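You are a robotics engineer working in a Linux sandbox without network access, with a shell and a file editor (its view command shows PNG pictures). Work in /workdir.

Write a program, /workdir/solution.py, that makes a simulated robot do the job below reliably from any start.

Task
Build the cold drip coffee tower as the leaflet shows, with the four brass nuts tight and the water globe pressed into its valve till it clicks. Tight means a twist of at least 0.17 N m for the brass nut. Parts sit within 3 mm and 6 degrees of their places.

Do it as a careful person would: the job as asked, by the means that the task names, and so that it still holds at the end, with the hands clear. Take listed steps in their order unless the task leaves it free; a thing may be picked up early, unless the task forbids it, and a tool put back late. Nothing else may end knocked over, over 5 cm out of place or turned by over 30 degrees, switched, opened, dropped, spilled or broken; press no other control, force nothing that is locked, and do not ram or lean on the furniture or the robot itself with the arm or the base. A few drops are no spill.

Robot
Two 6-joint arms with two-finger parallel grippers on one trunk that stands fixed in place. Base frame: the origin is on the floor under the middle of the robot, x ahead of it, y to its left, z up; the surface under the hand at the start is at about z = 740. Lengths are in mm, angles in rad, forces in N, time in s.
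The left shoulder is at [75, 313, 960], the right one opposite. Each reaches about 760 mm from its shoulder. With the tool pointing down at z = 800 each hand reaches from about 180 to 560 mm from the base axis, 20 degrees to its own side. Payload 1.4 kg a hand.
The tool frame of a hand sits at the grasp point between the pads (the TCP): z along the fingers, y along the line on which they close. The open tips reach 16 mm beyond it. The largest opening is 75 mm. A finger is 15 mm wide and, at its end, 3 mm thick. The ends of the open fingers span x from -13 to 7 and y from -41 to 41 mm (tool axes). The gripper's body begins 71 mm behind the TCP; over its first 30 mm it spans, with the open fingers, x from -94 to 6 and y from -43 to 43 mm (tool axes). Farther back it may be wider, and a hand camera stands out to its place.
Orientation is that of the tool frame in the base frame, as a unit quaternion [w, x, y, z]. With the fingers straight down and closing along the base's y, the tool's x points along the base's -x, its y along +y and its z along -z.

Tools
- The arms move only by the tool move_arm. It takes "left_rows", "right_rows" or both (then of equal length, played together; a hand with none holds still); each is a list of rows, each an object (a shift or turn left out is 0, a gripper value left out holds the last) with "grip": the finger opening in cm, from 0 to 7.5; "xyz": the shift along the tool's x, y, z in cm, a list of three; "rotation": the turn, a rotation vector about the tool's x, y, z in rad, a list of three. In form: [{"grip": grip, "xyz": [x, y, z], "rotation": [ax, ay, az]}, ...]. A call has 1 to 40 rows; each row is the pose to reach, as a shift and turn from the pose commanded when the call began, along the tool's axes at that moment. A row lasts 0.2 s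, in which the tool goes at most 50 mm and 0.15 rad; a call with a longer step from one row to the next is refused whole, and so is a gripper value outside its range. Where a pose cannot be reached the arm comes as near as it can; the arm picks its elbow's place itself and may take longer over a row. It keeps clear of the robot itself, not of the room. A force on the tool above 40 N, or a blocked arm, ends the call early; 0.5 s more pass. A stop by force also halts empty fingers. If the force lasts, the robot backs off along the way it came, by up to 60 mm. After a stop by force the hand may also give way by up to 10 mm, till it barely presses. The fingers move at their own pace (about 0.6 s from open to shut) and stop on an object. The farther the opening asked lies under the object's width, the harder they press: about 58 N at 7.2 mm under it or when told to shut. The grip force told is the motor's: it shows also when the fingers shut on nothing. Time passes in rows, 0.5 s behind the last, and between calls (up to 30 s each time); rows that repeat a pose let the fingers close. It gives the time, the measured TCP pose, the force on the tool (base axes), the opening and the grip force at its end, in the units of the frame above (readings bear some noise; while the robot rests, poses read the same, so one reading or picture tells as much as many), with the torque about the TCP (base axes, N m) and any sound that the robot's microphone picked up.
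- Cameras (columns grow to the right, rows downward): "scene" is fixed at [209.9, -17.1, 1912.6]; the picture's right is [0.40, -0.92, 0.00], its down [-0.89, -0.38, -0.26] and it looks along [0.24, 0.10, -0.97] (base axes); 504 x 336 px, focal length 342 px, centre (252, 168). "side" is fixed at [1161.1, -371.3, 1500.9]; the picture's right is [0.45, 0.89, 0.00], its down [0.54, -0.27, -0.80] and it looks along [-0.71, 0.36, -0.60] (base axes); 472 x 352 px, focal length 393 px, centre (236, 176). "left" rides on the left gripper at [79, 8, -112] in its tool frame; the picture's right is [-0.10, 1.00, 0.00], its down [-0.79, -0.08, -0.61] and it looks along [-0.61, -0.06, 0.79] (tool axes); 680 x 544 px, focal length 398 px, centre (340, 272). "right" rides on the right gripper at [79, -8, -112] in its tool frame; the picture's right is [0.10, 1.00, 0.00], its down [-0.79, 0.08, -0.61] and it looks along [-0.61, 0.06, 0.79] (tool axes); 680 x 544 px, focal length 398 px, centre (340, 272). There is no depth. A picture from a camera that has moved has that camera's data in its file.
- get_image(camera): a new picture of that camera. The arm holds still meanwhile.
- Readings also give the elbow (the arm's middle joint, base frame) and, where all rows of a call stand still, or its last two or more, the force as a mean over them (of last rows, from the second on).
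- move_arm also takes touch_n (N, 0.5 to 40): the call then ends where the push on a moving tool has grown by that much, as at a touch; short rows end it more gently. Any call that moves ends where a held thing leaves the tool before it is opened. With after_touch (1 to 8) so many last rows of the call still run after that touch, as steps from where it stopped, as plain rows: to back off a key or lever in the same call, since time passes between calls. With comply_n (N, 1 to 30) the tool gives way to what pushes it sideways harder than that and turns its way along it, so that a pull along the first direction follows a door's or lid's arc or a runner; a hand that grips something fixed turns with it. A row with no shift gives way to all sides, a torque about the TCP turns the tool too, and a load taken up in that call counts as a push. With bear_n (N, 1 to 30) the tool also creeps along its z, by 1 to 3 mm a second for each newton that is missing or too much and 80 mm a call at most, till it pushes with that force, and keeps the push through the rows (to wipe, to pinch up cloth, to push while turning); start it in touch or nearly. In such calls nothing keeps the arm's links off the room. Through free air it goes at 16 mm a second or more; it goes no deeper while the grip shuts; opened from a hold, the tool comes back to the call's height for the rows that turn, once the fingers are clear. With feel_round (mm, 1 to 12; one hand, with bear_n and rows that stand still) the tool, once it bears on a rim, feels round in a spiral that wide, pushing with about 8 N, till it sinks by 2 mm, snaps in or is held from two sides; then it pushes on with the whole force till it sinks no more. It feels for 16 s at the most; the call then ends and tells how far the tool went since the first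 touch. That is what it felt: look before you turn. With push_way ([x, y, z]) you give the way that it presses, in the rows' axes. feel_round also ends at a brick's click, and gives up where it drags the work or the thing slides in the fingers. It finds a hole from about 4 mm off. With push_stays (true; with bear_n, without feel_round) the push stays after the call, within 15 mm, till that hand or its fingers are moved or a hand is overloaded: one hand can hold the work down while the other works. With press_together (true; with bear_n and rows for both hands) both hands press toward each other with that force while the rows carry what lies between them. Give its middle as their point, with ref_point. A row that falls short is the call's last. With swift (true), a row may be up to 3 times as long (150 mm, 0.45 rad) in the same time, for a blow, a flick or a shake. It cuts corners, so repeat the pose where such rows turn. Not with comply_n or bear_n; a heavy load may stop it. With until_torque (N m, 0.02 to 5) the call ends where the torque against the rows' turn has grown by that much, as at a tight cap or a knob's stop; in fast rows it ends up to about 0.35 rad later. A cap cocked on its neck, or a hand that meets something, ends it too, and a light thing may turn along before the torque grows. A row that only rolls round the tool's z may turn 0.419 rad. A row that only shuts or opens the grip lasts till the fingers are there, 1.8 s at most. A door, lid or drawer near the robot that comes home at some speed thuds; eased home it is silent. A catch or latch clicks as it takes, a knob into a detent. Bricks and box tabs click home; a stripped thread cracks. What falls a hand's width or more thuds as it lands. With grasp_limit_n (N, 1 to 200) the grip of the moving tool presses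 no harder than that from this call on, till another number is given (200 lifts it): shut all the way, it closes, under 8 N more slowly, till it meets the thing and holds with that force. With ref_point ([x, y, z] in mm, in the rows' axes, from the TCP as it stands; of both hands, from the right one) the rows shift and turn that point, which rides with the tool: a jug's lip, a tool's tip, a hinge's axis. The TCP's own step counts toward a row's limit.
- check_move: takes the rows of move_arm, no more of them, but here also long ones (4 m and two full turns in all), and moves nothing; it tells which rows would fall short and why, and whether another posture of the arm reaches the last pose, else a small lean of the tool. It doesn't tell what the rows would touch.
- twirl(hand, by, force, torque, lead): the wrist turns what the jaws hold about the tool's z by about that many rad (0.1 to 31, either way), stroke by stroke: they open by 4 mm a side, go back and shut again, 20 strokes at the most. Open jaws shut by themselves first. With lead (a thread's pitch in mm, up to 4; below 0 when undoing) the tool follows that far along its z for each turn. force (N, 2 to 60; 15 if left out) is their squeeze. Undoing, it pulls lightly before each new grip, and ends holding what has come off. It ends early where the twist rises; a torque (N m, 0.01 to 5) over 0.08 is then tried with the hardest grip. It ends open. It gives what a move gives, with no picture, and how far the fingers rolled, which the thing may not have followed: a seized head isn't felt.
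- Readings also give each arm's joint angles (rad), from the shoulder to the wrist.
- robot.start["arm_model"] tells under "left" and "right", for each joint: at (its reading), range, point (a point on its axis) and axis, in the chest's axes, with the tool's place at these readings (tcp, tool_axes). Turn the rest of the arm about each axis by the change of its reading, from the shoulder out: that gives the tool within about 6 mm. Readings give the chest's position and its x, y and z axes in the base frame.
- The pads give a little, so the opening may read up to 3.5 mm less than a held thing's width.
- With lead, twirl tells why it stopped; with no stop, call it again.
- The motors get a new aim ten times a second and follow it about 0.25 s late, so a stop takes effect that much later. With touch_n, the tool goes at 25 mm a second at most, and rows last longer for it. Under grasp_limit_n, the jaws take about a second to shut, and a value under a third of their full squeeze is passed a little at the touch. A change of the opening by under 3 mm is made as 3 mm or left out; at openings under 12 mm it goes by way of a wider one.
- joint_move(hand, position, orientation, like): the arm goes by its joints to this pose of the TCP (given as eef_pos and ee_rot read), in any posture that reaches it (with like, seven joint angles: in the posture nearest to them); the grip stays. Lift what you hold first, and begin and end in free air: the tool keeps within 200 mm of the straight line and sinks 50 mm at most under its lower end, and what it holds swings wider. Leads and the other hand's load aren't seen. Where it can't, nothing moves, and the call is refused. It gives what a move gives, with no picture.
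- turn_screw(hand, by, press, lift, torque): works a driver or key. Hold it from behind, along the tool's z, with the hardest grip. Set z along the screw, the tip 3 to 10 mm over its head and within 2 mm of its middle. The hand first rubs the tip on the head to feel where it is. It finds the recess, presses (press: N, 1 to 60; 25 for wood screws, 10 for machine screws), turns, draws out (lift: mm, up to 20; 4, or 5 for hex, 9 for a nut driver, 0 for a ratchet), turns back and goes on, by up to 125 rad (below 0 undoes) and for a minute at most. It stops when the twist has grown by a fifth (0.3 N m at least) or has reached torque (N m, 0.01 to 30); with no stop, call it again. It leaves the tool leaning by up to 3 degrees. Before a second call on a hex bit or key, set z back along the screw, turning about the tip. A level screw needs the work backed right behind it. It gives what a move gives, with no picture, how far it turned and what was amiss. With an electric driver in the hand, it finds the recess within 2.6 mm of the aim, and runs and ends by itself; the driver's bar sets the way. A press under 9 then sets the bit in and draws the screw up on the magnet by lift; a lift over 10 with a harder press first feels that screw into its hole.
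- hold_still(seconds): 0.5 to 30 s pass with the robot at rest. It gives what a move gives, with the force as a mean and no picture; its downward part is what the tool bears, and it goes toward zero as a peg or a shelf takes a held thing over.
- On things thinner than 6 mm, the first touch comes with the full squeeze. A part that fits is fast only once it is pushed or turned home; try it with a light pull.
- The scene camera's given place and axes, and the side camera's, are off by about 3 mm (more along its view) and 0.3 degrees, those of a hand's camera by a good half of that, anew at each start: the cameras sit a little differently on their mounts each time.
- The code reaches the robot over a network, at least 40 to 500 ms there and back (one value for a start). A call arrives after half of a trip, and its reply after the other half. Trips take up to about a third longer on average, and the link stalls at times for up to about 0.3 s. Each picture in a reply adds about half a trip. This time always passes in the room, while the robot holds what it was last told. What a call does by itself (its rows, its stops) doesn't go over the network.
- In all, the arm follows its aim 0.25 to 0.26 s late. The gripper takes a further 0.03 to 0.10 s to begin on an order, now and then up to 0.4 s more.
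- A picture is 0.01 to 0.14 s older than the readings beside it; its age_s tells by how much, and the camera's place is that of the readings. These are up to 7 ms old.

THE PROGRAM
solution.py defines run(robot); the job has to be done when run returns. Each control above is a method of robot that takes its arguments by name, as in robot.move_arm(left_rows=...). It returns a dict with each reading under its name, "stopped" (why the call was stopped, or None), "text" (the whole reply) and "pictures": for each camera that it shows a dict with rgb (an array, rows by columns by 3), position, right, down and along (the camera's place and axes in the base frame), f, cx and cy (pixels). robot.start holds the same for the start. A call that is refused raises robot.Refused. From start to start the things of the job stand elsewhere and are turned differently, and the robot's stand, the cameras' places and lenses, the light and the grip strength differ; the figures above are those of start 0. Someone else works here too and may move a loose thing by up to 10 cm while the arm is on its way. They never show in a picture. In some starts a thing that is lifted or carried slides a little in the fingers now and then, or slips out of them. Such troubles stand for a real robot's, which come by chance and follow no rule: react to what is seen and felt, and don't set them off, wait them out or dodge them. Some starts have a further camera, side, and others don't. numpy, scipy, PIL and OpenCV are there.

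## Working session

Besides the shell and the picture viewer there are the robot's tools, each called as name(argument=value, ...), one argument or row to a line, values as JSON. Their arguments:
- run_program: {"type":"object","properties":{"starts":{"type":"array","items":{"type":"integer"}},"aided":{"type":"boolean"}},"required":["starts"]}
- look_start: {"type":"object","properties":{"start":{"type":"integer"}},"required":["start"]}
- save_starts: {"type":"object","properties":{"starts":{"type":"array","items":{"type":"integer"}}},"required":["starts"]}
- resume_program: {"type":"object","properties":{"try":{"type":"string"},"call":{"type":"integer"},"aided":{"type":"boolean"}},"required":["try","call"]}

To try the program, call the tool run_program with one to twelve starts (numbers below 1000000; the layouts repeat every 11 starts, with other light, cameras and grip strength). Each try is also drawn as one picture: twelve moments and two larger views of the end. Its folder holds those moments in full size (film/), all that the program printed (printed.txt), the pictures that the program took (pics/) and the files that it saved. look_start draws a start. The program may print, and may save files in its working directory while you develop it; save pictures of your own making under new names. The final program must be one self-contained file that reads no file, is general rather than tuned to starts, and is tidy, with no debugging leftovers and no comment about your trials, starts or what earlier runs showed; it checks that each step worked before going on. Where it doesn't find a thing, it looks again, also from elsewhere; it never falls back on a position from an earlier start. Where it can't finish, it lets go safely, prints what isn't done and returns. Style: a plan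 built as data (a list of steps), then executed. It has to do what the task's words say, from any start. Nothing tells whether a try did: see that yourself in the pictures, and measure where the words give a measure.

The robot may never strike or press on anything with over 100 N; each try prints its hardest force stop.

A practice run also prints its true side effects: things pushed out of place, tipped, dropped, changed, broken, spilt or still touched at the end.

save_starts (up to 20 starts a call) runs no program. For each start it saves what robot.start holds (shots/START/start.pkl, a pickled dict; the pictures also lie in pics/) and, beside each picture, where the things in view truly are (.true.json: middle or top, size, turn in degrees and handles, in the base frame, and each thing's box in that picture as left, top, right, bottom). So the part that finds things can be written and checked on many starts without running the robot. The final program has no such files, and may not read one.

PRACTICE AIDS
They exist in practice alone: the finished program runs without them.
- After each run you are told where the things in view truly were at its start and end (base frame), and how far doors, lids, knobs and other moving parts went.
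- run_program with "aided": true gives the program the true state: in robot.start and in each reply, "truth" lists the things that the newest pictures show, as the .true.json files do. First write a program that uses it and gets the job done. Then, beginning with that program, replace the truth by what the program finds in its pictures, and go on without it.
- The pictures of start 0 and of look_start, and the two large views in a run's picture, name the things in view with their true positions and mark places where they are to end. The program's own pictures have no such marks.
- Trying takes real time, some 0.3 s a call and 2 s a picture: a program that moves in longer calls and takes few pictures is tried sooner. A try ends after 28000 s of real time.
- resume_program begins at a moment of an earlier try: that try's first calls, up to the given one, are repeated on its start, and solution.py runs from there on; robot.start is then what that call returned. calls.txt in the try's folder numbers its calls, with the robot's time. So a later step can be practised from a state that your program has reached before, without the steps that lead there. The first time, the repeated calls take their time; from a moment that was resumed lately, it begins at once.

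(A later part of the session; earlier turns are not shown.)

run_program(
  starts=[36,37,38,39,40,41,42,43,44,45,46,47],
  aided=true,
)

```text
start 36: the program ran to its end; ended at 1401 s after 604 calls; force stops 0; side effects: none; picture: runs/028_start36/film.png
truly, at the start (base frame, mm): stone tower base middle [563.0, 30.0, 754.0], turned -116.0 degrees; amber carafe middle [432.0, -150.0, 785.0], turned -93.0 degrees; dark pillar middle [362.0, 344.0, 825.0], turned -80.0 degrees; pale pillar middle [411.0, 352.0, 825.0], turned -80.0 degrees; dark pillar middle [370.0, 294.0, 825.0], turned -80.0 degrees; pale pillar middle [420.0, 303.0, 825.0], turned -80.0 degrees; dark pillar middle [379.0, 245.0, 825.0], turned -80.0 degrees; pale pillar middle [428.0, 253.0, 825.0], turned -80.0 degrees; dark pillar middle [387.0, 196.0, 825.0], turned -80.0 degrees; pale pillar middle [436.0, 204.0, 825.0], turned -80.0 degrees; tower shelf middle [605.0, 223.0, 746.0], turned 1.0 degrees; tower shelf middle [625.0, 371.0, 746.0], turned 4.0 degrees; glass grounds cup middle [541.0, -195.0, 796.0], turned -84.0 degrees; white filter disc middle [445.0, -264.0, 778.0], turned -100.0 degrees; brass drip valve middle [549.0, -276.0, 777.0], turned -84.0 degrees; globe lid middle [445.0, -361.0, 756.0], turned -84.0 degrees
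truly, at the end (base frame, mm): stone tower base middle [428.0, 2.0, 754.0], turned -49.0 degrees; amber carafe middle [526.0, 87.0, 785.0], turned -65.0 degrees; dark pillar middle [440.0, -80.0, 829.0], turned -139.0 degrees; pale pillar middle [348.0, 26.0, 961.0], turned -139.0 degrees; dark pillar middle [348.0, 26.0, 829.0], turned -139.0 degrees; pale pillar middle [440.0, -80.0, 961.0], turned -139.0 degrees; dark pillar middle [417.0, 85.0, 829.0], turned -139.0 degrees; pale pillar middle [508.0, -22.0, 961.0], turned -139.0 degrees; dark pillar middle [508.0, -22.0, 829.0], turned -139.0 degrees; pale pillar middle [417.0, 85.0, 961.0], turned -139.0 degrees; tower shelf middle [428.0, 2.0, 1011.0], turned -49.0 degrees; tower shelf middle [428.0, 2.0, 889.0], turned -49.0 degrees; glass grounds cup middle [493.0, 178.0, 767.0], turned -176.0 degrees; white filter disc middle [518.0, 85.0, 797.0], turned -41.0 degrees; brass drip valve middle [571.0, -57.0, 765.0], turned -7.0 degrees; globe lid middle [445.0, -361.0, 756.0], turned -84.0 degrees
calls 604 clock 1386.5 real 4189

start 37: the program ran to its end; ended at 2138 s after 911 calls; force stops 0; side effects: tower globe is still touched; picture: runs/028_start37/film.png
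truly, at the start (base frame, mm): stone tower base middle [522.0, 19.0, 754.0], turned -106.0 degrees; amber carafe middle [388.0, -139.0, 785.0], turned -95.0 degrees; dark pillar middle [397.0, 405.0, 825.0], turned -96.0 degrees; pale pillar middle [447.0, 400.0, 825.0], turned -96.0 degrees; dark pillar middle [392.0, 355.0, 825.0], turned -96.0 degrees; pale pillar middle [442.0, 350.0, 825.0], turned -96.0 degrees; dark pillar middle [387.0, 305.0, 825.0], turned -96.0 degrees; pale pillar middle [437.0, 300.0, 825.0], turned -96.0 degrees; dark pillar middle [382.0, 255.0, 825.0], turned -96.0 degrees; pale pillar middle [432.0, 251.0, 825.0], turned -96.0 degrees; tower shelf middle [598.0, 202.0, 746.0], turned 0.0 degrees; tower shelf middle [589.0, 396.0, 746.0], turned -2.0 degrees; glass grounds cup middle [545.0, -156.0, 796.0], turned -91.0 degrees; white filter disc middle [393.0, -250.0, 778.0], turned -81.0 degrees; brass drip valve middle [544.0, -238.0, 777.0], turned -91.0 degrees; globe lid middle [407.0, -337.0, 756.0], turned -69.0 degrees
truly, at the end (base frame, mm): stone tower base middle [428.0, 9.0, 754.0], turned -52.0 degrees; amber carafe middle [387.0, -106.0, 785.0], turned -126.0 degrees; dark pillar middle [436.0, -74.0, 829.0], turned -141.0 degrees; pale pillar middle [349.0, 36.0, 961.0], turned -142.0 degrees; dark pillar middle [350.0, 36.0, 829.0], turned -142.0 degrees; pale pillar middle [436.0, -74.0, 961.0], turned -141.0 degrees; dark pillar middle [507.0, -18.0, 829.0], turned -143.0 degrees; pale pillar middle [420.0, 92.0, 961.0], turned -142.0 degrees; dark pillar middle [420.0, 92.0, 829.0], turned -142.0 degrees; pale pillar middle [507.0, -18.0, 961.0], turned -143.0 degrees; tower shelf middle [428.0, 9.0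, 889.0], turned -52.0 degrees; tower shelf middle [428.0, 9.0, 1011.0], turned -52.0 degrees; glass grounds cup middle [792.0, -98.0, 767.0], turned 155.0 degrees; white filter disc middle [393.0, -250.0, 778.0], turned -81.0 degrees; brass drip valve middle [430.0, 8.0, 1014.0], turned -34.0 degrees; globe lid middle [407.0, -337.0, 756.0], turned -69.0 degrees
calls 911 clock 2137.5 real 5699

start 38: the program ran to its end; ended at 1497 s after 714 calls; force stops 0; side effects: none; picture: runs/028_start38/film.png
truly, at the start (base frame, mm): stone tower base middle [506.0, 78.0, 754.0], turned -107.0 degrees; amber carafe middle [513.0, -141.0, 785.0], turned -94.0 degrees; dark pillar middle [372.0, 389.0, 825.0], turned -97.0 degrees; pale pillar middle [422.0, 383.0, 825.0], turned -97.0 degrees; dark pillar middle [366.0, 339.0, 825.0], turned -97.0 degrees; pale pillar middle [416.0, 334.0, 825.0], turned -97.0 degrees; dark pillar middle [360.0, 290.0, 825.0], turned -97.0 degrees; pale pillar middle [410.0, 284.0, 825.0], turned -97.0 degrees; dark pillar middle [355.0, 240.0, 825.0], turned -97.0 degrees; pale pillar middle [404.0, 234.0, 825.0], turned -97.0 degrees; tower shelf middle [565.0, 262.0, 746.0], turned 3.0 degrees; tower shelf middle [600.0, 415.0, 746.0], turned -1.0 degrees; glass grounds cup middle [689.0, -29.0, 796.0], turned -90.0 degrees; white filter disc middle [396.0, -144.0, 778.0], turned -123.0 degrees; brass drip valve middle [689.0, -111.0, 777.0], turned -90.0 degrees; globe lid middle [504.0, -276.0, 756.0], turned -83.0 degrees
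truly, at the end (base frame, mm): stone tower base middle [419.0, 3.0, 754.0], turned -57.0 degrees; amber carafe middle [418.0, 4.0, 808.0], turned -89.0 degrees; dark pillar middle [344.0, 38.0, 829.0], turned -148.0 degrees; pale pillar middle [344.0, 38.0, 961.0], turned -148.0 degrees; pale pillar middle [419.0, -80.0, 961.0], turned -147.0 degrees; dark pillar middle [419.0, 87.0, 829.0], turned -147.0 degrees; pale pillar middle [419.0, 87.0, 961.0], turned -147.0 degrees; dark pillar middle [495.0, -31.0, 829.0], turned -147.0 degrees; pale pillar middle [495.0, -31.0, 961.0], turned -147.0 degrees; tower shelf middle [419.0, 3.0, 1011.0], turned -57.0 degrees; tower shelf middle [419.0, 3.0, 889.0], turned -57.0 degrees; glass grounds cup middle [419.0, 3.0, 911.0], turned -72.0 degrees; white filter disc middle [419.0, 3.0, 936.0], turned -78.0 degrees; brass drip valve middle [419.0, 1.0, 1014.0], turned -88.0 degrees; globe lid middle [504.0, -276.0, 756.0], turned -83.0 degrees; brass nut middle [392.0, 179.0, 748.0], turned -86.0 degrees
calls 714 clock 1497.1 real 4434

start 39: the program ran to its end; ended at 1499 s after 616 calls; force stops 0; side effects: none; picture: runs/028_start39/film.png
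truly, at the start (base frame, mm): stone tower base middle [494.0, 19.0, 754.0], turned -83.0 degrees; amber carafe middle [404.0, -143.0, 785.0], turned -79.0 degrees; dark pillar middle [331.0, 345.0, 825.0], turned -86.0 degrees; pale pillar middle [380.0, 348.0, 825.0], turned -86.0 degrees; dark pillar middle [334.0, 295.0, 825.0], turned -86.0 degrees; pale pillar middle [384.0, 298.0, 825.0], turned -86.0 degrees; dark pillar middle [338.0, 245.0, 825.0], turned -86.0 degrees; pale pillar middle [388.0, 249.0, 825.0], turned -86.0 degrees; dark pillar middle [342.0, 195.0, 825.0], turned -86.0 degrees; pale pillar middle [392.0, 199.0, 825.0], turned -86.0 degrees; tower shelf middle [562.0, 205.0, 746.0], turned 6.0 degrees; tower shelf middle [522.0, 362.0, 746.0], turned -5.0 degrees; glass grounds cup middle [600.0, -169.0, 796.0], turned -60.0 degrees; white filter disc middle [480.0, -245.0, 778.0], turned -89.0 degrees; brass drip valve middle [640.0, -240.0, 777.0], turned -60.0 degrees; globe lid middle [488.0, -374.0, 756.0], turned -122.0 degrees
truly, at the end (base frame, mm): stone tower base middle [420.0, 12.0, 754.0], turned -46.0 degrees; amber carafe middle [420.0, 12.0, 808.0], turned -64.0 degrees; dark pillar middle [339.0, 30.0, 829.0], turned -136.0 degrees; pale pillar middle [339.0, 30.0, 961.0], turned -136.0 degrees; dark pillar middle [404.0, 93.0, 829.0], turned -135.0 degrees; pale pillar middle [437.0, -70.0, 961.0], turned -135.0 degrees; pale pillar middle [403.0, 93.0, 961.0], turned -135.0 degrees; dark pillar middle [502.0, -7.0, 829.0], turned -135.0 degrees; pale pillar middle [502.0, -7.0, 961.0], turned -135.0 degrees; tower shelf middle [420.0, 12.0, 1011.0], turned -46.0 degrees; tower shelf middle [421.0, 12.0, 889.0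], turned -46.0 degrees; glass grounds cup middle [420.0, 12.0, 911.0], turned -16.0 degrees; white filter disc middle [419.0, 12.0, 936.0], turned -113.0 degrees; brass drip valve middle [581.0, -102.0, 758.0], turned -53.0 degrees; globe lid middle [488.0, -374.0, 756.0], turned -122.0 degrees; brass nut middle [369.0, 429.0, 748.0], turned -91.0 degrees
calls 616 clock 1468.8 real 4478

start 40: the program ran to its end; ended at 1313 s after 593 calls; force stops 1, the hardest at 40 N; side effects: tower shelf1 is still touched; tower cup is still touched; picture: runs/028_start40/film.png
truly, at the start (base frame, mm): stone tower base middle [505.0, 37.0, 754.0], turned -79.0 degrees; amber carafe middle [449.0, -140.0, 785.0], turned -93.0 degrees; dark pillar middle [345.0, 347.0, 825.0], turned -89.0 degrees; pale pillar middle [395.0, 348.0, 825.0], turned -89.0 degrees; dark pillar middle [346.0, 297.0, 825.0], turned -89.0 degrees; pale pillar middle [396.0, 298.0, 825.0], turned -89.0 degrees; dark pillar middle [347.0, 247.0, 825.0], turned -89.0 degrees; pale pillar middle [397.0, 248.0, 825.0], turned -89.0 degrees; dark pillar middle [348.0, 197.0, 825.0], turned -89.0 degrees; pale pillar middle [398.0, 198.0, 825.0], turned -89.0 degrees; tower shelf middle [573.0, 222.0, 746.0], turned -5.0 degrees; tower shelf middle [564.0, 381.0, 746.0], turned -3.0 degrees; glass grounds cup middle [651.0, -120.0, 796.0], turned -98.0 degrees; white filter disc middle [525.0, -236.0, 778.0], turned -129.0 degrees; brass drip valve middle [640.0, -201.0, 777.0], turned -98.0 degrees; globe lid middle [462.0, -371.0, 756.0], turned -66.0 degrees
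truly, at the end (base frame, mm): stone tower base middle [386.0, -171.0, 760.0], turned -132.0 degrees; amber carafe middle [536.0, -185.0, 779.0], turned 107.0 degrees; dark pillar middle [317.0, -199.0, 840.0], turned 138.0 degrees; pale pillar middle [395.0, 347.0, 825.0], turned -89.0 degrees; dark pillar middle [409.0, -93.0, 840.0], turned 138.0 degrees; pale pillar middle [396.0, 297.0, 825.0], turned -89.0 degrees; dark pillar middle [476.0, -151.0, 830.0], turned 139.0 degrees; pale pillar middle [396.0, 247.0, 825.0], turned -89.0 degrees; dark pillar middle [384.0, -257.0, 830.0], turned 138.0 degrees; pale pillar middle [397.0, 197.0, 825.0], turned -89.0 degrees; tower shelf middle [573.0, 222.0, 746.0], turned -5.0 degrees; tower shelf middle [405.0, -179.0, 897.0], turned -130.0 degrees; glass grounds cup middle [615.0, -154.0, 853.0], turned -109.0 degrees; white filter disc middle [525.0, -238.0, 778.0], turned -130.0 degrees; brass drip valve middle [660.0, -183.0, 777.0], turned -96.0 degrees; globe lid middle [462.0, -371.0, 756.0], turned -66.0 degrees
calls 593 clock 1312.0 real 5061

start 41: the program ran to its end; ended at 1410 s after 586 calls; force stops 0; side effects: none; picture: runs/028_start41/film.png
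truly, at the start (base frame, mm): stone tower base middle [676.0, 12.0, 754.0], turned -65.0 degrees; amber carafe middle [520.0, -128.0, 785.0], turned -85.0 degrees; dark pillar middle [433.0, 353.0, 825.0], turned -79.0 degrees; pale pillar middle [482.0, 363.0, 825.0], turned -79.0 degrees; dark pillar middle [443.0, 304.0, 825.0], turned -79.0 degrees; pale pillar middle [492.0, 313.0, 825.0], turned -79.0 degrees; dark pillar middle [452.0, 255.0, 825.0], turned -79.0 degrees; pale pillar middle [501.0, 264.0, 825.0], turned -79.0 degrees; dark pillar middle [462.0, 206.0, 825.0], turned -79.0 degrees; pale pillar middle [511.0, 215.0, 825.0], turned -79.0 degrees; tower shelf middle [637.0, 224.0, 746.0], turned -2.0 degrees; tower shelf middle [689.0, 403.0, 746.0], turned -1.0 degrees; glass grounds cup middle [730.0, -162.0, 796.0], turned -63.0 degrees; white filter disc middle [446.0, -232.0, 778.0], turned -116.0 degrees; brass drip valve middle [768.0, -235.0, 777.0], turned -63.0 degrees; globe lid middle [473.0, -327.0, 756.0], turned -84.0 degrees
truly, at the end (base frame, mm): 
calls 586 clock 1380.6 real 4066

start 42: the program ran to its end; ended at 1848 s after 870 calls; force stops 0; side effects: tower filter on the floor; picture: runs/028_start42/film.png
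truly, at the start (base frame, mm): stone tower base middle [568.0, 28.0, 754.0], turned -109.0 degrees; amber carafe middle [519.0, -220.0, 785.0], turned -60.0 degrees; dark pillar middle [343.0, 332.0, 825.0], turned -72.0 degrees; pale pillar middle [390.0, 347.0, 825.0], turned -72.0 degrees; dark pillar middle [358.0, 284.0, 825.0], turned -72.0 degrees; pale pillar middle [405.0, 299.0, 825.0], turned -72.0 degrees; dark pillar middle [373.0, 236.0, 825.0], turned -72.0 degrees; pale pillar middle [420.0, 251.0, 825.0], turned -72.0 degrees; dark pillar middle [388.0, 189.0, 825.0], turned -72.0 degrees; pale pillar middle [435.0, 204.0, 825.0], turned -72.0 degrees; tower shelf middle [577.0, 221.0, 746.0], turned 8.0 degrees; tower shelf middle [578.0, 408.0, 746.0], turned -11.0 degrees; glass grounds cup middle [663.0, -157.0, 796.0], turned -97.0 degrees; white filter disc middle [412.0, -224.0, 778.0], turned -121.0 degrees; brass drip valve middle [654.0, -238.0, 777.0], turned -97.0 degrees; globe lid middle [421.0, -345.0, 756.0], turned -97.0 degrees
truly, at the end (base frame, mm): stone tower base middle [418.0, -5.0, 754.0], turned -55.0 degrees; amber carafe middle [418.0, -5.0, 808.0], turned -40.0 degrees; dark pillar middle [421.0, -88.0, 829.0], turned -145.0 degrees; pale pillar middle [421.0, -88.0, 961.0], turned -145.0 degrees; dark pillar middle [341.0, 27.0, 829.0], turned -145.0 degrees; pale pillar middle [415.0, 79.0, 961.0], turned -145.0 degrees; dark pillar middle [495.0, -36.0, 829.0], turned -146.0 degrees; pale pillar middle [341.0, 27.0, 961.0], turned -145.0 degrees; dark pillar middle [415.0, 79.0, 829.0], turned -145.0 degrees; pale pillar middle [495.0, -37.0, 961.0], turned -55.0 degrees; tower shelf middle [418.0, -5.0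, 1011.0], turned -55.0 degrees; tower shelf middle [418.0, -4.0, 889.0], turned -55.0 degrees; glass grounds cup middle [419.0, -4.0, 911.0], turned -57.0 degrees; white filter disc middle [-265.0, 145.0, 15.0], turned 124.0 degrees; brass drip valve middle [600.0, -167.0, 757.0], turned -70.0 degrees; globe lid middle [421.0, -345.0, 756.0], turned -97.0 degrees
calls 870 clock 1834.8 real 5218

start 43: the program ran to its end; ended at 1369 s after 602 calls; force stops 0; side effects: none; picture: runs/028_start43/film.png
truly, at the start (base frame, mm): stone tower base middle [570.0, 10.0, 754.0], turned -106.0 degrees; amber carafe middle [403.0, -146.0, 785.0], turned -81.0 degrees; dark pillar middle [393.0, 384.0, 825.0], turned -112.0 degrees; pale pillar middle [439.0, 365.0, 825.0], turned -112.0 degrees; dark pillar middle [374.0, 337.0, 825.0], turned -112.0 degrees; pale pillar middle [421.0, 319.0, 825.0], turned -112.0 degrees; dark pillar middle [355.0, 291.0, 825.0], turned -112.0 degrees; pale pillar middle [402.0, 272.0, 825.0], turned -112.0 degrees; dark pillar middle [337.0, 245.0, 825.0], turned -112.0 degrees; pale pillar middle [383.0, 226.0, 825.0], turned -112.0 degrees; tower shelf middle [626.0, 206.0, 746.0], turned 4.0 degrees; tower shelf middle [596.0, 390.0, 746.0], turned -10.0 degrees; glass grounds cup middle [603.0, -176.0, 796.0], turned -78.0 degrees; white filter disc middle [393.0, -252.0, 778.0], turned -90.0 degrees; brass drip valve middle [620.0, -256.0, 777.0], turned -78.0 degrees; globe lid middle [496.0, -246.0, 756.0], turned -78.0 degrees
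truly, at the end (base frame, mm): stone tower base middle [431.0, -3.0, 754.0], turned -43.0 degrees; amber carafe middle [431.0, -2.0, 808.0], turned -66.0 degrees; dark pillar middle [349.0, 12.0, 829.0], turned -133.0 degrees; pale pillar middle [451.0, -83.0, 961.0], turned -133.0 degrees; dark pillar middle [451.0, -83.0, 829.0], turned -133.0 degrees; pale pillar middle [411.0, 78.0, 961.0], turned -133.0 degrees; dark pillar middle [410.0, 78.0, 829.0], turned -133.0 degrees; pale pillar middle [512.0, -17.0, 961.0], turned -133.0 degrees; dark pillar middle [513.0, -17.0, 829.0], turned -133.0 degrees; pale pillar middle [563.0, 80.0, 750.0], turned 46.0 degrees; tower shelf middle [431.0, -2.0, 889.0], turned -43.0 degrees; tower shelf middle [596.0, 390.0, 746.0], turned -10.0 degrees; glass grounds cup middle [431.0, -3.0, 911.0], turned -58.0 degrees; white filter disc middle [432.0, -3.0, 936.0], turned 43.0 degrees; brass drip valve middle [620.0, -256.0, 777.0], turned -78.0 degrees; globe lid middle [496.0, -246.0, 756.0], turned -78.0 degrees
calls 602 clock 1366.6 real 4288

start 44: the program ran to its end; ended at 1704 s after 671 calls; force stops 0; side effects: none; picture: runs/028_start44/film.png
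truly, at the start (base frame, mm): stone tower base middle [507.0, 21.0, 754.0], turned -82.0 degrees; amber carafe middle [440.0, -147.0, 785.0], turned -102.0 degrees; dark pillar middle [390.0, 399.0, 825.0], turned -94.0 degrees; pale pillar middle [440.0, 396.0, 825.0], turned -94.0 degrees; dark pillar middle [386.0, 349.0, 825.0], turned -94.0 degrees; pale pillar middle [436.0, 346.0, 825.0], turned -94.0 degrees; dark pillar middle [383.0, 300.0, 825.0], turned -94.0 degrees; pale pillar middle [433.0, 296.0, 825.0], turned -94.0 degrees; dark pillar middle [379.0, 250.0, 825.0], turned -94.0 degrees; pale pillar middle [429.0, 246.0, 825.0], turned -94.0 degrees; tower shelf middle [635.0, 226.0, 746.0], turned -2.0 degrees; tower shelf middle [584.0, 385.0, 746.0], turned -7.0 degrees; glass grounds cup middle [659.0, -15.0, 796.0], turned -68.0 degrees; white filter disc middle [544.0, -144.0, 778.0], turned -71.0 degrees; brass drip valve middle [691.0, -90.0, 777.0], turned -68.0 degrees; globe lid middle [520.0, -346.0, 756.0], turned -79.0 degrees
truly, at the end (base frame, mm): stone tower base middle [426.0, 7.0, 754.0], turned -60.0 degrees; pale pillar middle [421.0, -76.0, 961.0], turned -150.0 degrees; pale pillar middle [499.0, -32.0, 961.0], turned -151.0 degrees; pale pillar middle [430.0, 90.0, 961.0], turned -150.0 degrees; tower shelf middle [425.0, 7.0, 889.0], turned -61.0 degrees; tower shelf middle [425.0, 7.0, 1011.0], turned -60.0 degrees; glass grounds cup middle [495.0, -85.0, 767.0], turned -55.0 degrees; white filter disc middle [544.0, -144.0, 778.0], turned -71.0 degrees; brass drip valve middle [691.0, -90.0, 777.0], turned -68.0 degrees; globe lid middle [520.0, -346.0, 756.0], turned -79.0 degrees; brass nut middle [417.0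, 156.0, 748.0], turned -74.0 degrees; brass nut middle [488.0, 168.0, 748.0], turned -21.0 degrees; brass nut middle [341.0, -111.0, 748.0], turned -114.0 degrees; glass water globe middle [722.0, -167.0, 811.0], turned -68.0 degrees; pillar rack middle [410.0, 323.0, 755.0], turned -94.0 degrees
calls 671 clock 1653.5 real 4707

start 45: the program ran to its end; ended at 1259 s after 606 calls; force stops 0; side effects: none; picture: runs/028_start45/film.png
truly, at the start (base frame, mm): stone tower base middle [494.0, 31.0, 754.0], turned -87.0 degrees; amber carafe middle [507.0, -214.0, 785.0], turned -91.0 degrees; dark pillar middle [373.0, 373.0, 825.0], turned -91.0 degrees; pale pillar middle [423.0, 373.0, 825.0], turned -91.0 degrees; dark pillar middle [372.0, 323.0, 825.0], turned -91.0 degrees; pale pillar middle [422.0, 323.0, 825.0], turned -91.0 degrees; dark pillar middle [372.0, 273.0, 825.0], turned -91.0 degrees; pale pillar middle [422.0, 273.0, 825.0], turned -91.0 degrees; dark pillar middle [371.0, 223.0, 825.0], turned -91.0 degrees; pale pillar middle [421.0, 223.0, 825.0], turned -91.0 degrees; tower shelf middle [558.0, 213.0, 746.0], turned -5.0 degrees; tower shelf middle [567.0, 371.0, 746.0], turned -5.0 degrees; glass grounds cup middle [657.0, -65.0, 796.0], turned -77.0 degrees; white filter disc middle [420.0, -253.0, 778.0], turned -67.0 degrees; brass drip valve middle [675.0, -145.0, 777.0], turned -77.0 degrees; globe lid middle [382.0, -338.0, 756.0], turned -112.0 degrees
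truly, at the end (base frame, mm): stone tower base middle [409.0, 7.0, 754.0], turned -59.0 degrees; amber carafe middle [409.0, 7.0, 808.0], turned -51.0 degrees; dark pillar middle [335.0, 43.0, 829.0], turned -148.0 degrees; pale pillar middle [407.0, -76.0, 961.0], turned -148.0 degrees; dark pillar middle [411.0, 90.0, 829.0], turned -148.0 degrees; pale pillar middle [411.0, 90.0, 961.0], turned -148.0 degrees; dark pillar middle [407.0, -76.0, 829.0], turned -148.0 degrees; pale pillar middle [484.0, -29.0, 961.0], turned -148.0 degrees; dark pillar middle [484.0, -29.0, 829.0], turned -148.0 degrees; pale pillar middle [363.0, 99.0, 750.0], turned 29.0 degrees; tower shelf middle [558.0, 213.0, 746.0], turned -5.0 degrees; tower shelf middle [410.0, 7.0, 889.0], turned -59.0 degrees; glass grounds cup middle [409.0, 7.0, 911.0], turned -58.0 degrees; white filter disc middle [409.0, 8.0, 936.0], turned -30.0 degrees; brass drip valve middle [675.0, -144.0, 777.0], turned -77.0 degrees; globe lid middle [382.0, -338.0, 756.0], turned -112.0 degrees
calls 606 clock 1159.2 real 4130

start 46: the program ran to its end; ended at 2092 s after 961 calls; force stops 0; side effects: none; picture: runs/028_start46/film.png
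truly, at the start (base frame, mm): stone tower base middle [572.0, 33.0, 754.0], turned -72.0 degrees; amber carafe middle [452.0, -136.0, 785.0], turned -64.0 degrees; dark pillar middle [368.0, 349.0, 825.0], turned -96.0 degrees; pale pillar middle [418.0, 343.0, 825.0], turned -96.0 degrees; dark pillar middle [363.0, 299.0, 825.0], turned -96.0 degrees; pale pillar middle [412.0, 294.0, 825.0], turned -96.0 degrees; dark pillar middle [357.0, 250.0, 825.0], turned -96.0 degrees; pale pillar middle [407.0, 244.0, 825.0], turned -96.0 degrees; dark pillar middle [351.0, 200.0, 825.0], turned -96.0 degrees; pale pillar middle [401.0, 194.0, 825.0], turned -96.0 degrees; tower shelf middle [551.0, 217.0, 746.0], turned 3.0 degrees; tower shelf middle [578.0, 390.0, 746.0], turned 7.0 degrees; glass grounds cup middle [591.0, -188.0, 796.0], turned -82.0 degrees; white filter disc middle [450.0, -243.0, 778.0], turned -66.0 degrees; brass drip valve middle [602.0, -269.0, 777.0], turned -82.0 degrees; globe lid middle [485.0, -367.0, 756.0], turned -74.0 degrees
truly, at the end (base frame, mm): stone tower base middle [419.0, 26.0, 754.0], turned -61.0 degrees; amber carafe middle [475.0, -81.0, 797.0], turned -108.0 degrees; pale pillar middle [414.0, -57.0, 961.0], turned -152.0 degrees; pale pillar middle [493.0, -13.0, 961.0], turned -150.0 degrees; pale pillar middle [425.0, 109.0, 961.0], turned -151.0 degrees; pale pillar middle [406.0, 132.0, 806.0], turned -62.0 degrees; tower shelf middle [551.0, 217.0, 746.0], turned 3.0 degrees; tower shelf middle [420.0, 26.0, 889.0], turned -61.0 degrees; glass grounds cup middle [419.0, 26.0, 911.0], turned -61.0 degrees; white filter disc middle [555.0, -125.0, 755.0], turned -42.0 degrees; brass drip valve middle [602.0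, -269.0, 777.0], turned -82.0 degrees; globe lid middle [485.0, -367.0, 756.0], turned -74.0 degrees; brass nut middle [339.0, -114.0, 748.0], turned -70.0 degrees; brass nut middle [378.0, 431.0, 748.0], turned -65.0 degrees; brass nut middle [362.0, -182.0, 748.0], turned -126.0 degrees; brass nut middle [372.0, -254.0, 748.0], turned -113.0 degrees
calls 961 clock 2082.5 real 5488

start 47: the program ran to its end; ended at 1686 s after 773 calls; force stops 0; side effects: none; picture: runs/028_start47/film.png
truly, at the start (base frame, mm): stone tower base middle [563.0, 30.0, 754.0], turned -116.0 degrees; amber carafe middle [432.0, -150.0, 785.0], turned -93.0 degrees; dark pillar middle [362.0, 344.0, 825.0], turned -80.0 degrees; pale pillar middle [411.0, 352.0, 825.0], turned -80.0 degrees; dark pillar middle [370.0, 294.0, 825.0], turned -80.0 degrees; pale pillar middle [420.0, 303.0, 825.0], turned -80.0 degrees; dark pillar middle [379.0, 245.0, 825.0], turned -80.0 degrees; pale pillar middle [428.0, 253.0, 825.0], turned -80.0 degrees; dark pillar middle [387.0, 196.0, 825.0], turned -80.0 degrees; pale pillar middle [436.0, 204.0, 825.0], turned -80.0 degrees; tower shelf middle [605.0, 223.0, 746.0], turned 1.0 degrees; tower shelf middle [625.0, 371.0, 746.0], turned 4.0 degrees; glass grounds cup middle [541.0, -195.0, 796.0], turned -84.0 degrees; white filter disc middle [445.0, -264.0, 778.0], turned -100.0 degrees; brass drip valve middle [549.0, -276.0, 777.0], turned -84.0 degrees; globe lid middle [445.0, -361.0, 756.0], turned -84.0 degrees
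truly, at the end (base frame, mm): stone tower base middle [446.0, -8.0, 754.0], turned -64.0 degrees; dark pillar middle [436.0, -90.0, 829.0], turned -154.0 degrees; pale pillar middle [457.0, 75.0, 961.0], turned -154.0 degrees; dark pillar middle [375.0, 36.0, 829.0], turned -154.0 degrees; pale pillar middle [436.0, -90.0, 961.0], turned -154.0 degrees; pale pillar middle [517.0, -51.0, 961.0], turned -154.0 degrees; dark pillar middle [517.0, -51.0, 829.0], turned -154.0 degrees; pale pillar middle [376.0, 36.0, 961.0], turned 116.0 degrees; tower shelf middle [447.0, -8.0, 1011.0], turned -64.0 degrees; tower shelf middle [447.0, -7.0, 889.0], turned -64.0 degrees; glass grounds cup middle [446.0, -7.0, 911.0], turned 40.0 degrees; brass drip valve middle [531.0, -118.0, 757.0], turned -37.0 degrees; globe lid middle [445.0, -361.0, 756.0], turned -84.0 degrees; brass nut middle [478.0, 397.0, 748.0], turned -107.0 degrees; brass nut middle [420.0, 437.0, 748.0], turned -29.0 degrees; brass nut middle [338.0, -134.0, 748.0], turned -73.0 degrees
calls 773 clock 1675.4 real 4899
```

```bash
cd /workdir/dev && cat mis.sh && for s in 36 37 38 39 40 41 42 43 44 45 46 47; do echo "== $s"; grep -E "DROP|FAILED|END|Trouble:|Error|Refused" ../runs/028_start$s/out.txt | cut -c1-170; done
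```

```text
#!/bin/bash
for d in ../runs/$1_start*; do echo "== ${d##*start}: $(grep -E '^[a-z].*: ' $d/out.txt | uniq -c | tr '\n' ';' | sed 's/  */ /g' | cut -c1-420)"; done
== 36
[379 t913] DROP filter [ 471.25 -168.91  933.36]
<run_path>.Trouble: the filter slipped from the fingers
[567 t1355] DROP valve [ 499.15  -83.75 1051.9 ]
<run_path>.Trouble: the valve slipped from the fingers
<run_path>.Trouble: no grip can move the valve
<run_path>.Trouble: no grip can move the valve
<run_path>.Trouble: no grip can move the valve
<run_path>.Trouble: no grip can move the valve
[604 t1386] FAILED valve
[604 t1386] END ['valve', 'globe', 'lid', 'hands clear']
== 37
[154 t337] DROP carafe [406.11 -99.   846.53]
<run_path>.Trouble: the carafe slipped from the fingers
<run_path>.Trouble: the carafe is nowhere to be seen
<run_path>.Trouble: the carafe is nowhere to be seen
<run_path>.Trouble: the carafe is not where it should be
<run_path>.Trouble: the carafe is nowhere to be seen
[396 t982] FAILED carafe
[550 t1326] DROP cup [ 533.91 -116.03  909.17]
<run_path>.Trouble: the cup slipped from the fingers
<run_path>.Trouble: no grip can move the cup
<run_path>.Trouble: no grip can move the cup
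<run_path>.Trouble: no grip can move the cup
<run_path>.Trouble: no grip can move the cup
[587 t1358] FAILED cup
[734 t1706] DROP valve [ 455.75 -233.75  996.83]
<run_path>.Trouble: the valve slipped from the fingers
[791 t1824] DROP globe [ 522.24  -96.84 1077.  ]
<run_path>.Trouble: the globe slipped from the fingers
<run_path>.Trouble: the globe is not where it should be
<run_path>.Trouble: the globe can't be made out in the hand
<run_path>.Trouble: the globe can't be made out in the hand
<run_path>.Trouble: the globe can't be made out in the hand
[910 t2128] FAILED globe
[911 t2138] END ['carafe', 'cup', 'filter', 'globe', 'lid', 'hands clear']
== 38
[159 t326] DROP carafe [491.86 -99.43 833.9 ]
<run_path>.Trouble: the carafe slipped from the fingers
[382 t802] DROP filter [403.49 -90.26 999.88]
<run_path>.Trouble: the filter slipped from the fingers
<run_path>.Trouble: the shelf is not where it should be
[587 t1236] DROP valve [ 629.14 -104.09 1059.37]
<run_path>.Trouble: the valve slipped from the fingers
<run_path>.Trouble: the valve is not where it should be
<run_path>.Trouble: the valve sits askew
<run_path>.Trouble: the valve is not where it should be
<run_path>.Trouble: the valve sits askew
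[712 t1484] FAILED valve
[714 t1497] END ['valve', 'globe', 'lid', 'hands clear']
== 39
<run_path>.Trouble: the carafe is not where it should be
[347 t848] DROP filter [477.34 -87.72 970.4 ]
<run_path>.Trouble: the filter slipped from the fingers
<run_path>.Trouble: the pale pillar sits askew
[579 t1436] DROP valve [ 568.43 -119.65 1022.88]
<run_path>.Trouble: the valve slipped from the fingers
<run_path>.Trouble: no grip can move the valve
<run_path>.Trouble: no grip can move the valve
<run_path>.Trouble: no grip can move the valve
<run_path>.Trouble: no grip can move the valve
[616 t1469] FAILED valve
[616 t1469] END ['valve', 'globe', 'lid', 'hands clear']
== 40
[191 t419] DROP carafe [454.75 -97.03 844.84]
<run_path>.Trouble: the carafe slipped from the fingers
[415 t931] DROP cup [476.57  10.49 981.9 ]
<run_path>.Trouble: drop failed
<run_path>.Trouble: the cup can't be made out in the hand
<run_path>.Trouble: the cup can't be made out in the hand
<run_path>.Trouble: the cup can't be made out in the hand
<run_path>.Trouble: the cup can't be made out in the hand
[488 t1045] FAILED cup
<run_path>.Trouble: the base is not where it should be
<run_path>.Trouble: the base is nowhere to be seen
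<run_path>.Trouble: the glass rack is nowhere to be seen
<run_path>.Trouble: the base is not where it should be
<run_path>.Trouble: the left arm was stopped on its way
[587 t1291] FAILED pale pillar 1
[593 t1312] END ['cup', 'filter', 'pale pillar 1', 'pale pillar 3', 'pale pillar 2', 'pale pillar 4', 'upper shelf', 'valve', 'globe', 'lid', 'hands clear']
== 41
[206 t516] DROP carafe [ 515.11 -127.27  827.3 ]
<run_path>.Trouble: the carafe slipped from the fingers
[408 t1018] DROP cup [566.7  -22.44 974.29]
<run_path>.Trouble: the cup slipped from the fingers
<run_path>.Trouble: no grip can move the cup
<run_path>.Trouble: no grip can move the cup
<run_path>.Trouble: no grip can move the cup
<run_path>.Trouble: no grip can move the cup
[445 t1058] FAILED cup
[454 t1122] DROP pale pillar [ 538.19   62.37 1004.45]
<run_path>.Trouble: the pale pillar slipped from the fingers
<run_path>.Trouble: no grip can move the pale pillar
<run_path>.Trouble: no grip can move the pale pillar
<run_path>.Trouble: no grip can move the pale pillar
<run_path>.Trouble: no grip can move the pale pillar
<run_path>.Trouble: no grip can move the pale pillar
[586 t1381] FAILED pale pillar 4
[586 t1381] END ['cup', 'filter', 'pale pillar 4', 'upper shelf', 'valve', 'globe', 'lid', 'hands clear']
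== 42
<run_path>.Trouble: the filter is not where it should be
[433 t890] DROP filter [ 394.   -122.52  998.53]
<run_path>.Trouble: the filter slipped from the fingers
<run_path>.Trouble: the filter is nowhere to be seen
<run_path>.Trouble: the filter is nowhere to be seen
<run_path>.Trouble: the filter is nowhere to be seen
<run_path>.Trouble: the filter is nowhere to be seen
[685 t1502] FAILED filter
[833 t1810] DROP valve [ 599.15 -138.45  967.66]
<run_path>.Trouble: the valve slipped from the fingers
<run_path>.Trouble: no grip can move the valve
<run_path>.Trouble: no grip can move the valve
<run_path>.Trouble: no grip can move the valve
<run_path>.Trouble: no grip can move the valve
[870 t1835] FAILED valve
[870 t1835] END ['filter', 'valve', 'globe', 'lid', 'hands clear']
== 43
<run_path>.Trouble: the nut is not where it should be
[372 t806] DROP filter [ 411.42 -227.14  886.41]
<run_path>.Trouble: the filter slipped from the fingers
[451 t989] DROP pale pillar [ 500.88   12.53 1062.45]
<run_path>.Trouble: the pale pillar slipped from the fingers
<run_path>.Trouble: no grip can move the pale pillar
<run_path>.Trouble: no grip can move the pale pillar
<run_path>.Trouble: no grip can move the pale pillar
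<run_path>.Trouble: no grip can move the pale pillar
<run_path>.Trouble: no grip can move the pale pillar
[602 t1367] FAILED pale pillar 4
[602 t1367] END ['pale pillar 4', 'upper shelf', 'valve', 'globe', 'lid', 'hands clear']
== 44
[350 t875] DROP cup [594.19 -19.21 940.1 ]
<run_path>.Trouble: the cup slipped from the fingers
<run_path>.Trouble: no grip can move the cup
<run_path>.Trouble: no grip can move the cup
<run_path>.Trouble: no grip can move the cup
<run_path>.Trouble: no grip can move the cup
[388 t916] FAILED cup
[397 t995] DROP pale pillar [491.16 199.72 992.85]
<run_path>.Trouble: the pale pillar slipped from the fingers
<run_path>.Trouble: the pale pillar is not where it should be
<run_path>.Trouble: no grip can move the valve
<run_path>.Trouble: no grip can move the valve
<run_path>.Trouble: no grip can move the valve
<run_path>.Trouble: no grip can move the valve
<run_path>.Trouble: no grip can move the valve
[671 t1654] FAILED valve
[671 t1654] END ['cup', 'filter', 'valve', 'globe', 'lid', 'hands clear']
== 45
[179 t344] DROP carafe [ 490.04 -137.24  825.71]
<run_path>.Trouble: the carafe slipped from the fingers
[407 t815] DROP filter [ 456.7  -197.36  916.18]
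<run_path>.Trouble: the filter slipped from the fingers
[459 t920] DROP pale pillar [467.05 160.64 910.57]
<run_path>.Trouble: the pale pillar slipped from the fingers
<run_path>.Trouble: the pale pillar is not where it should be
<run_path>.Trouble: no grip can move the pale pillar
<run_path>.Trouble: no grip can move the pale pillar
<run_path>.Trouble: no grip can move the pale pillar
<run_path>.Trouble: no grip can move the pale pillar
<run_path>.Trouble: no grip can move the pale pillar
[606 t1159] FAILED pale pillar 4
[606 t1159] END ['pale pillar 4', 'upper shelf', 'valve', 'globe', 'lid', 'hands clear']
== 46
[189 t397] DROP carafe [429.35  -7.53 833.5 ]
<run_path>.Trouble: the carafe slipped from the fingers
<run_path>.Trouble: the carafe is nowhere to be seen
<run_path>.Trouble: the carafe is nowhere to be seen
<run_path>.Trouble: the carafe is nowhere to be seen
<run_path>.Trouble: the carafe is nowhere to be seen
[486 t1126] FAILED carafe
[668 t1521] DROP filter [ 480.48 -178.83  933.24]
<run_path>.Trouble: the filter slipped from the fingers
<run_path>.Trouble: no grip can move the filter
<run_path>.Trouble: no grip can move the filter
<run_path>.Trouble: no grip can move the filter
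<run_path>.Trouble: no grip can move the filter
[738 t1636] FAILED filter
[747 t1665] DROP pale pillar [ 404.66  151.27 1001.6 ]
<run_path>.Trouble: the pale pillar slipped from the fingers
<run_path>.Trouble: no grip can move the pale pillar
<run_path>.Trouble: no grip can move the pale pillar
<run_path>.Trouble: no grip can move the pale pillar
<run_path>.Trouble: no grip can move the pale pillar
<run_path>.Trouble: no grip can move the pale pillar
[961 t2082] FAILED pale pillar 4
[961 t2082] END ['carafe', 'filter', 'pale pillar 4', 'upper shelf', 'valve', 'globe', 'lid', 'hands clear']
== 47
[236 t533] DROP carafe [437.98 -99.48 817.91]
<run_path>.Trouble: drop failed
[422 t936] DROP cup [519.94 -83.82 966.65]
<run_path>.Trouble: the cup slipped from the fingers
[501 t1130] DROP filter [ 464.73 -209.78  898.52]
<run_path>.Trouble: the filter slipped from the fingers
[553 t1240] DROP pale pillar [471.2  139.32 988.63]
<run_path>.Trouble: the pale pillar slipped from the fingers
[736 t1650] DROP valve [ 519.85  -96.51 1051.2 ]
<run_path>.Trouble: the valve slipped from the fingers
<run_path>.Trouble: no grip can move the valve
<run_path>.Trouble: no grip can move the valve
<run_path>.Trouble: no grip can move the valve
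<run_path>.Trouble: no grip can move the valve
[773 t1675] FAILED valve
[773 t1675] END ['valve', 'globe', 'lid', 'hands clear']
```

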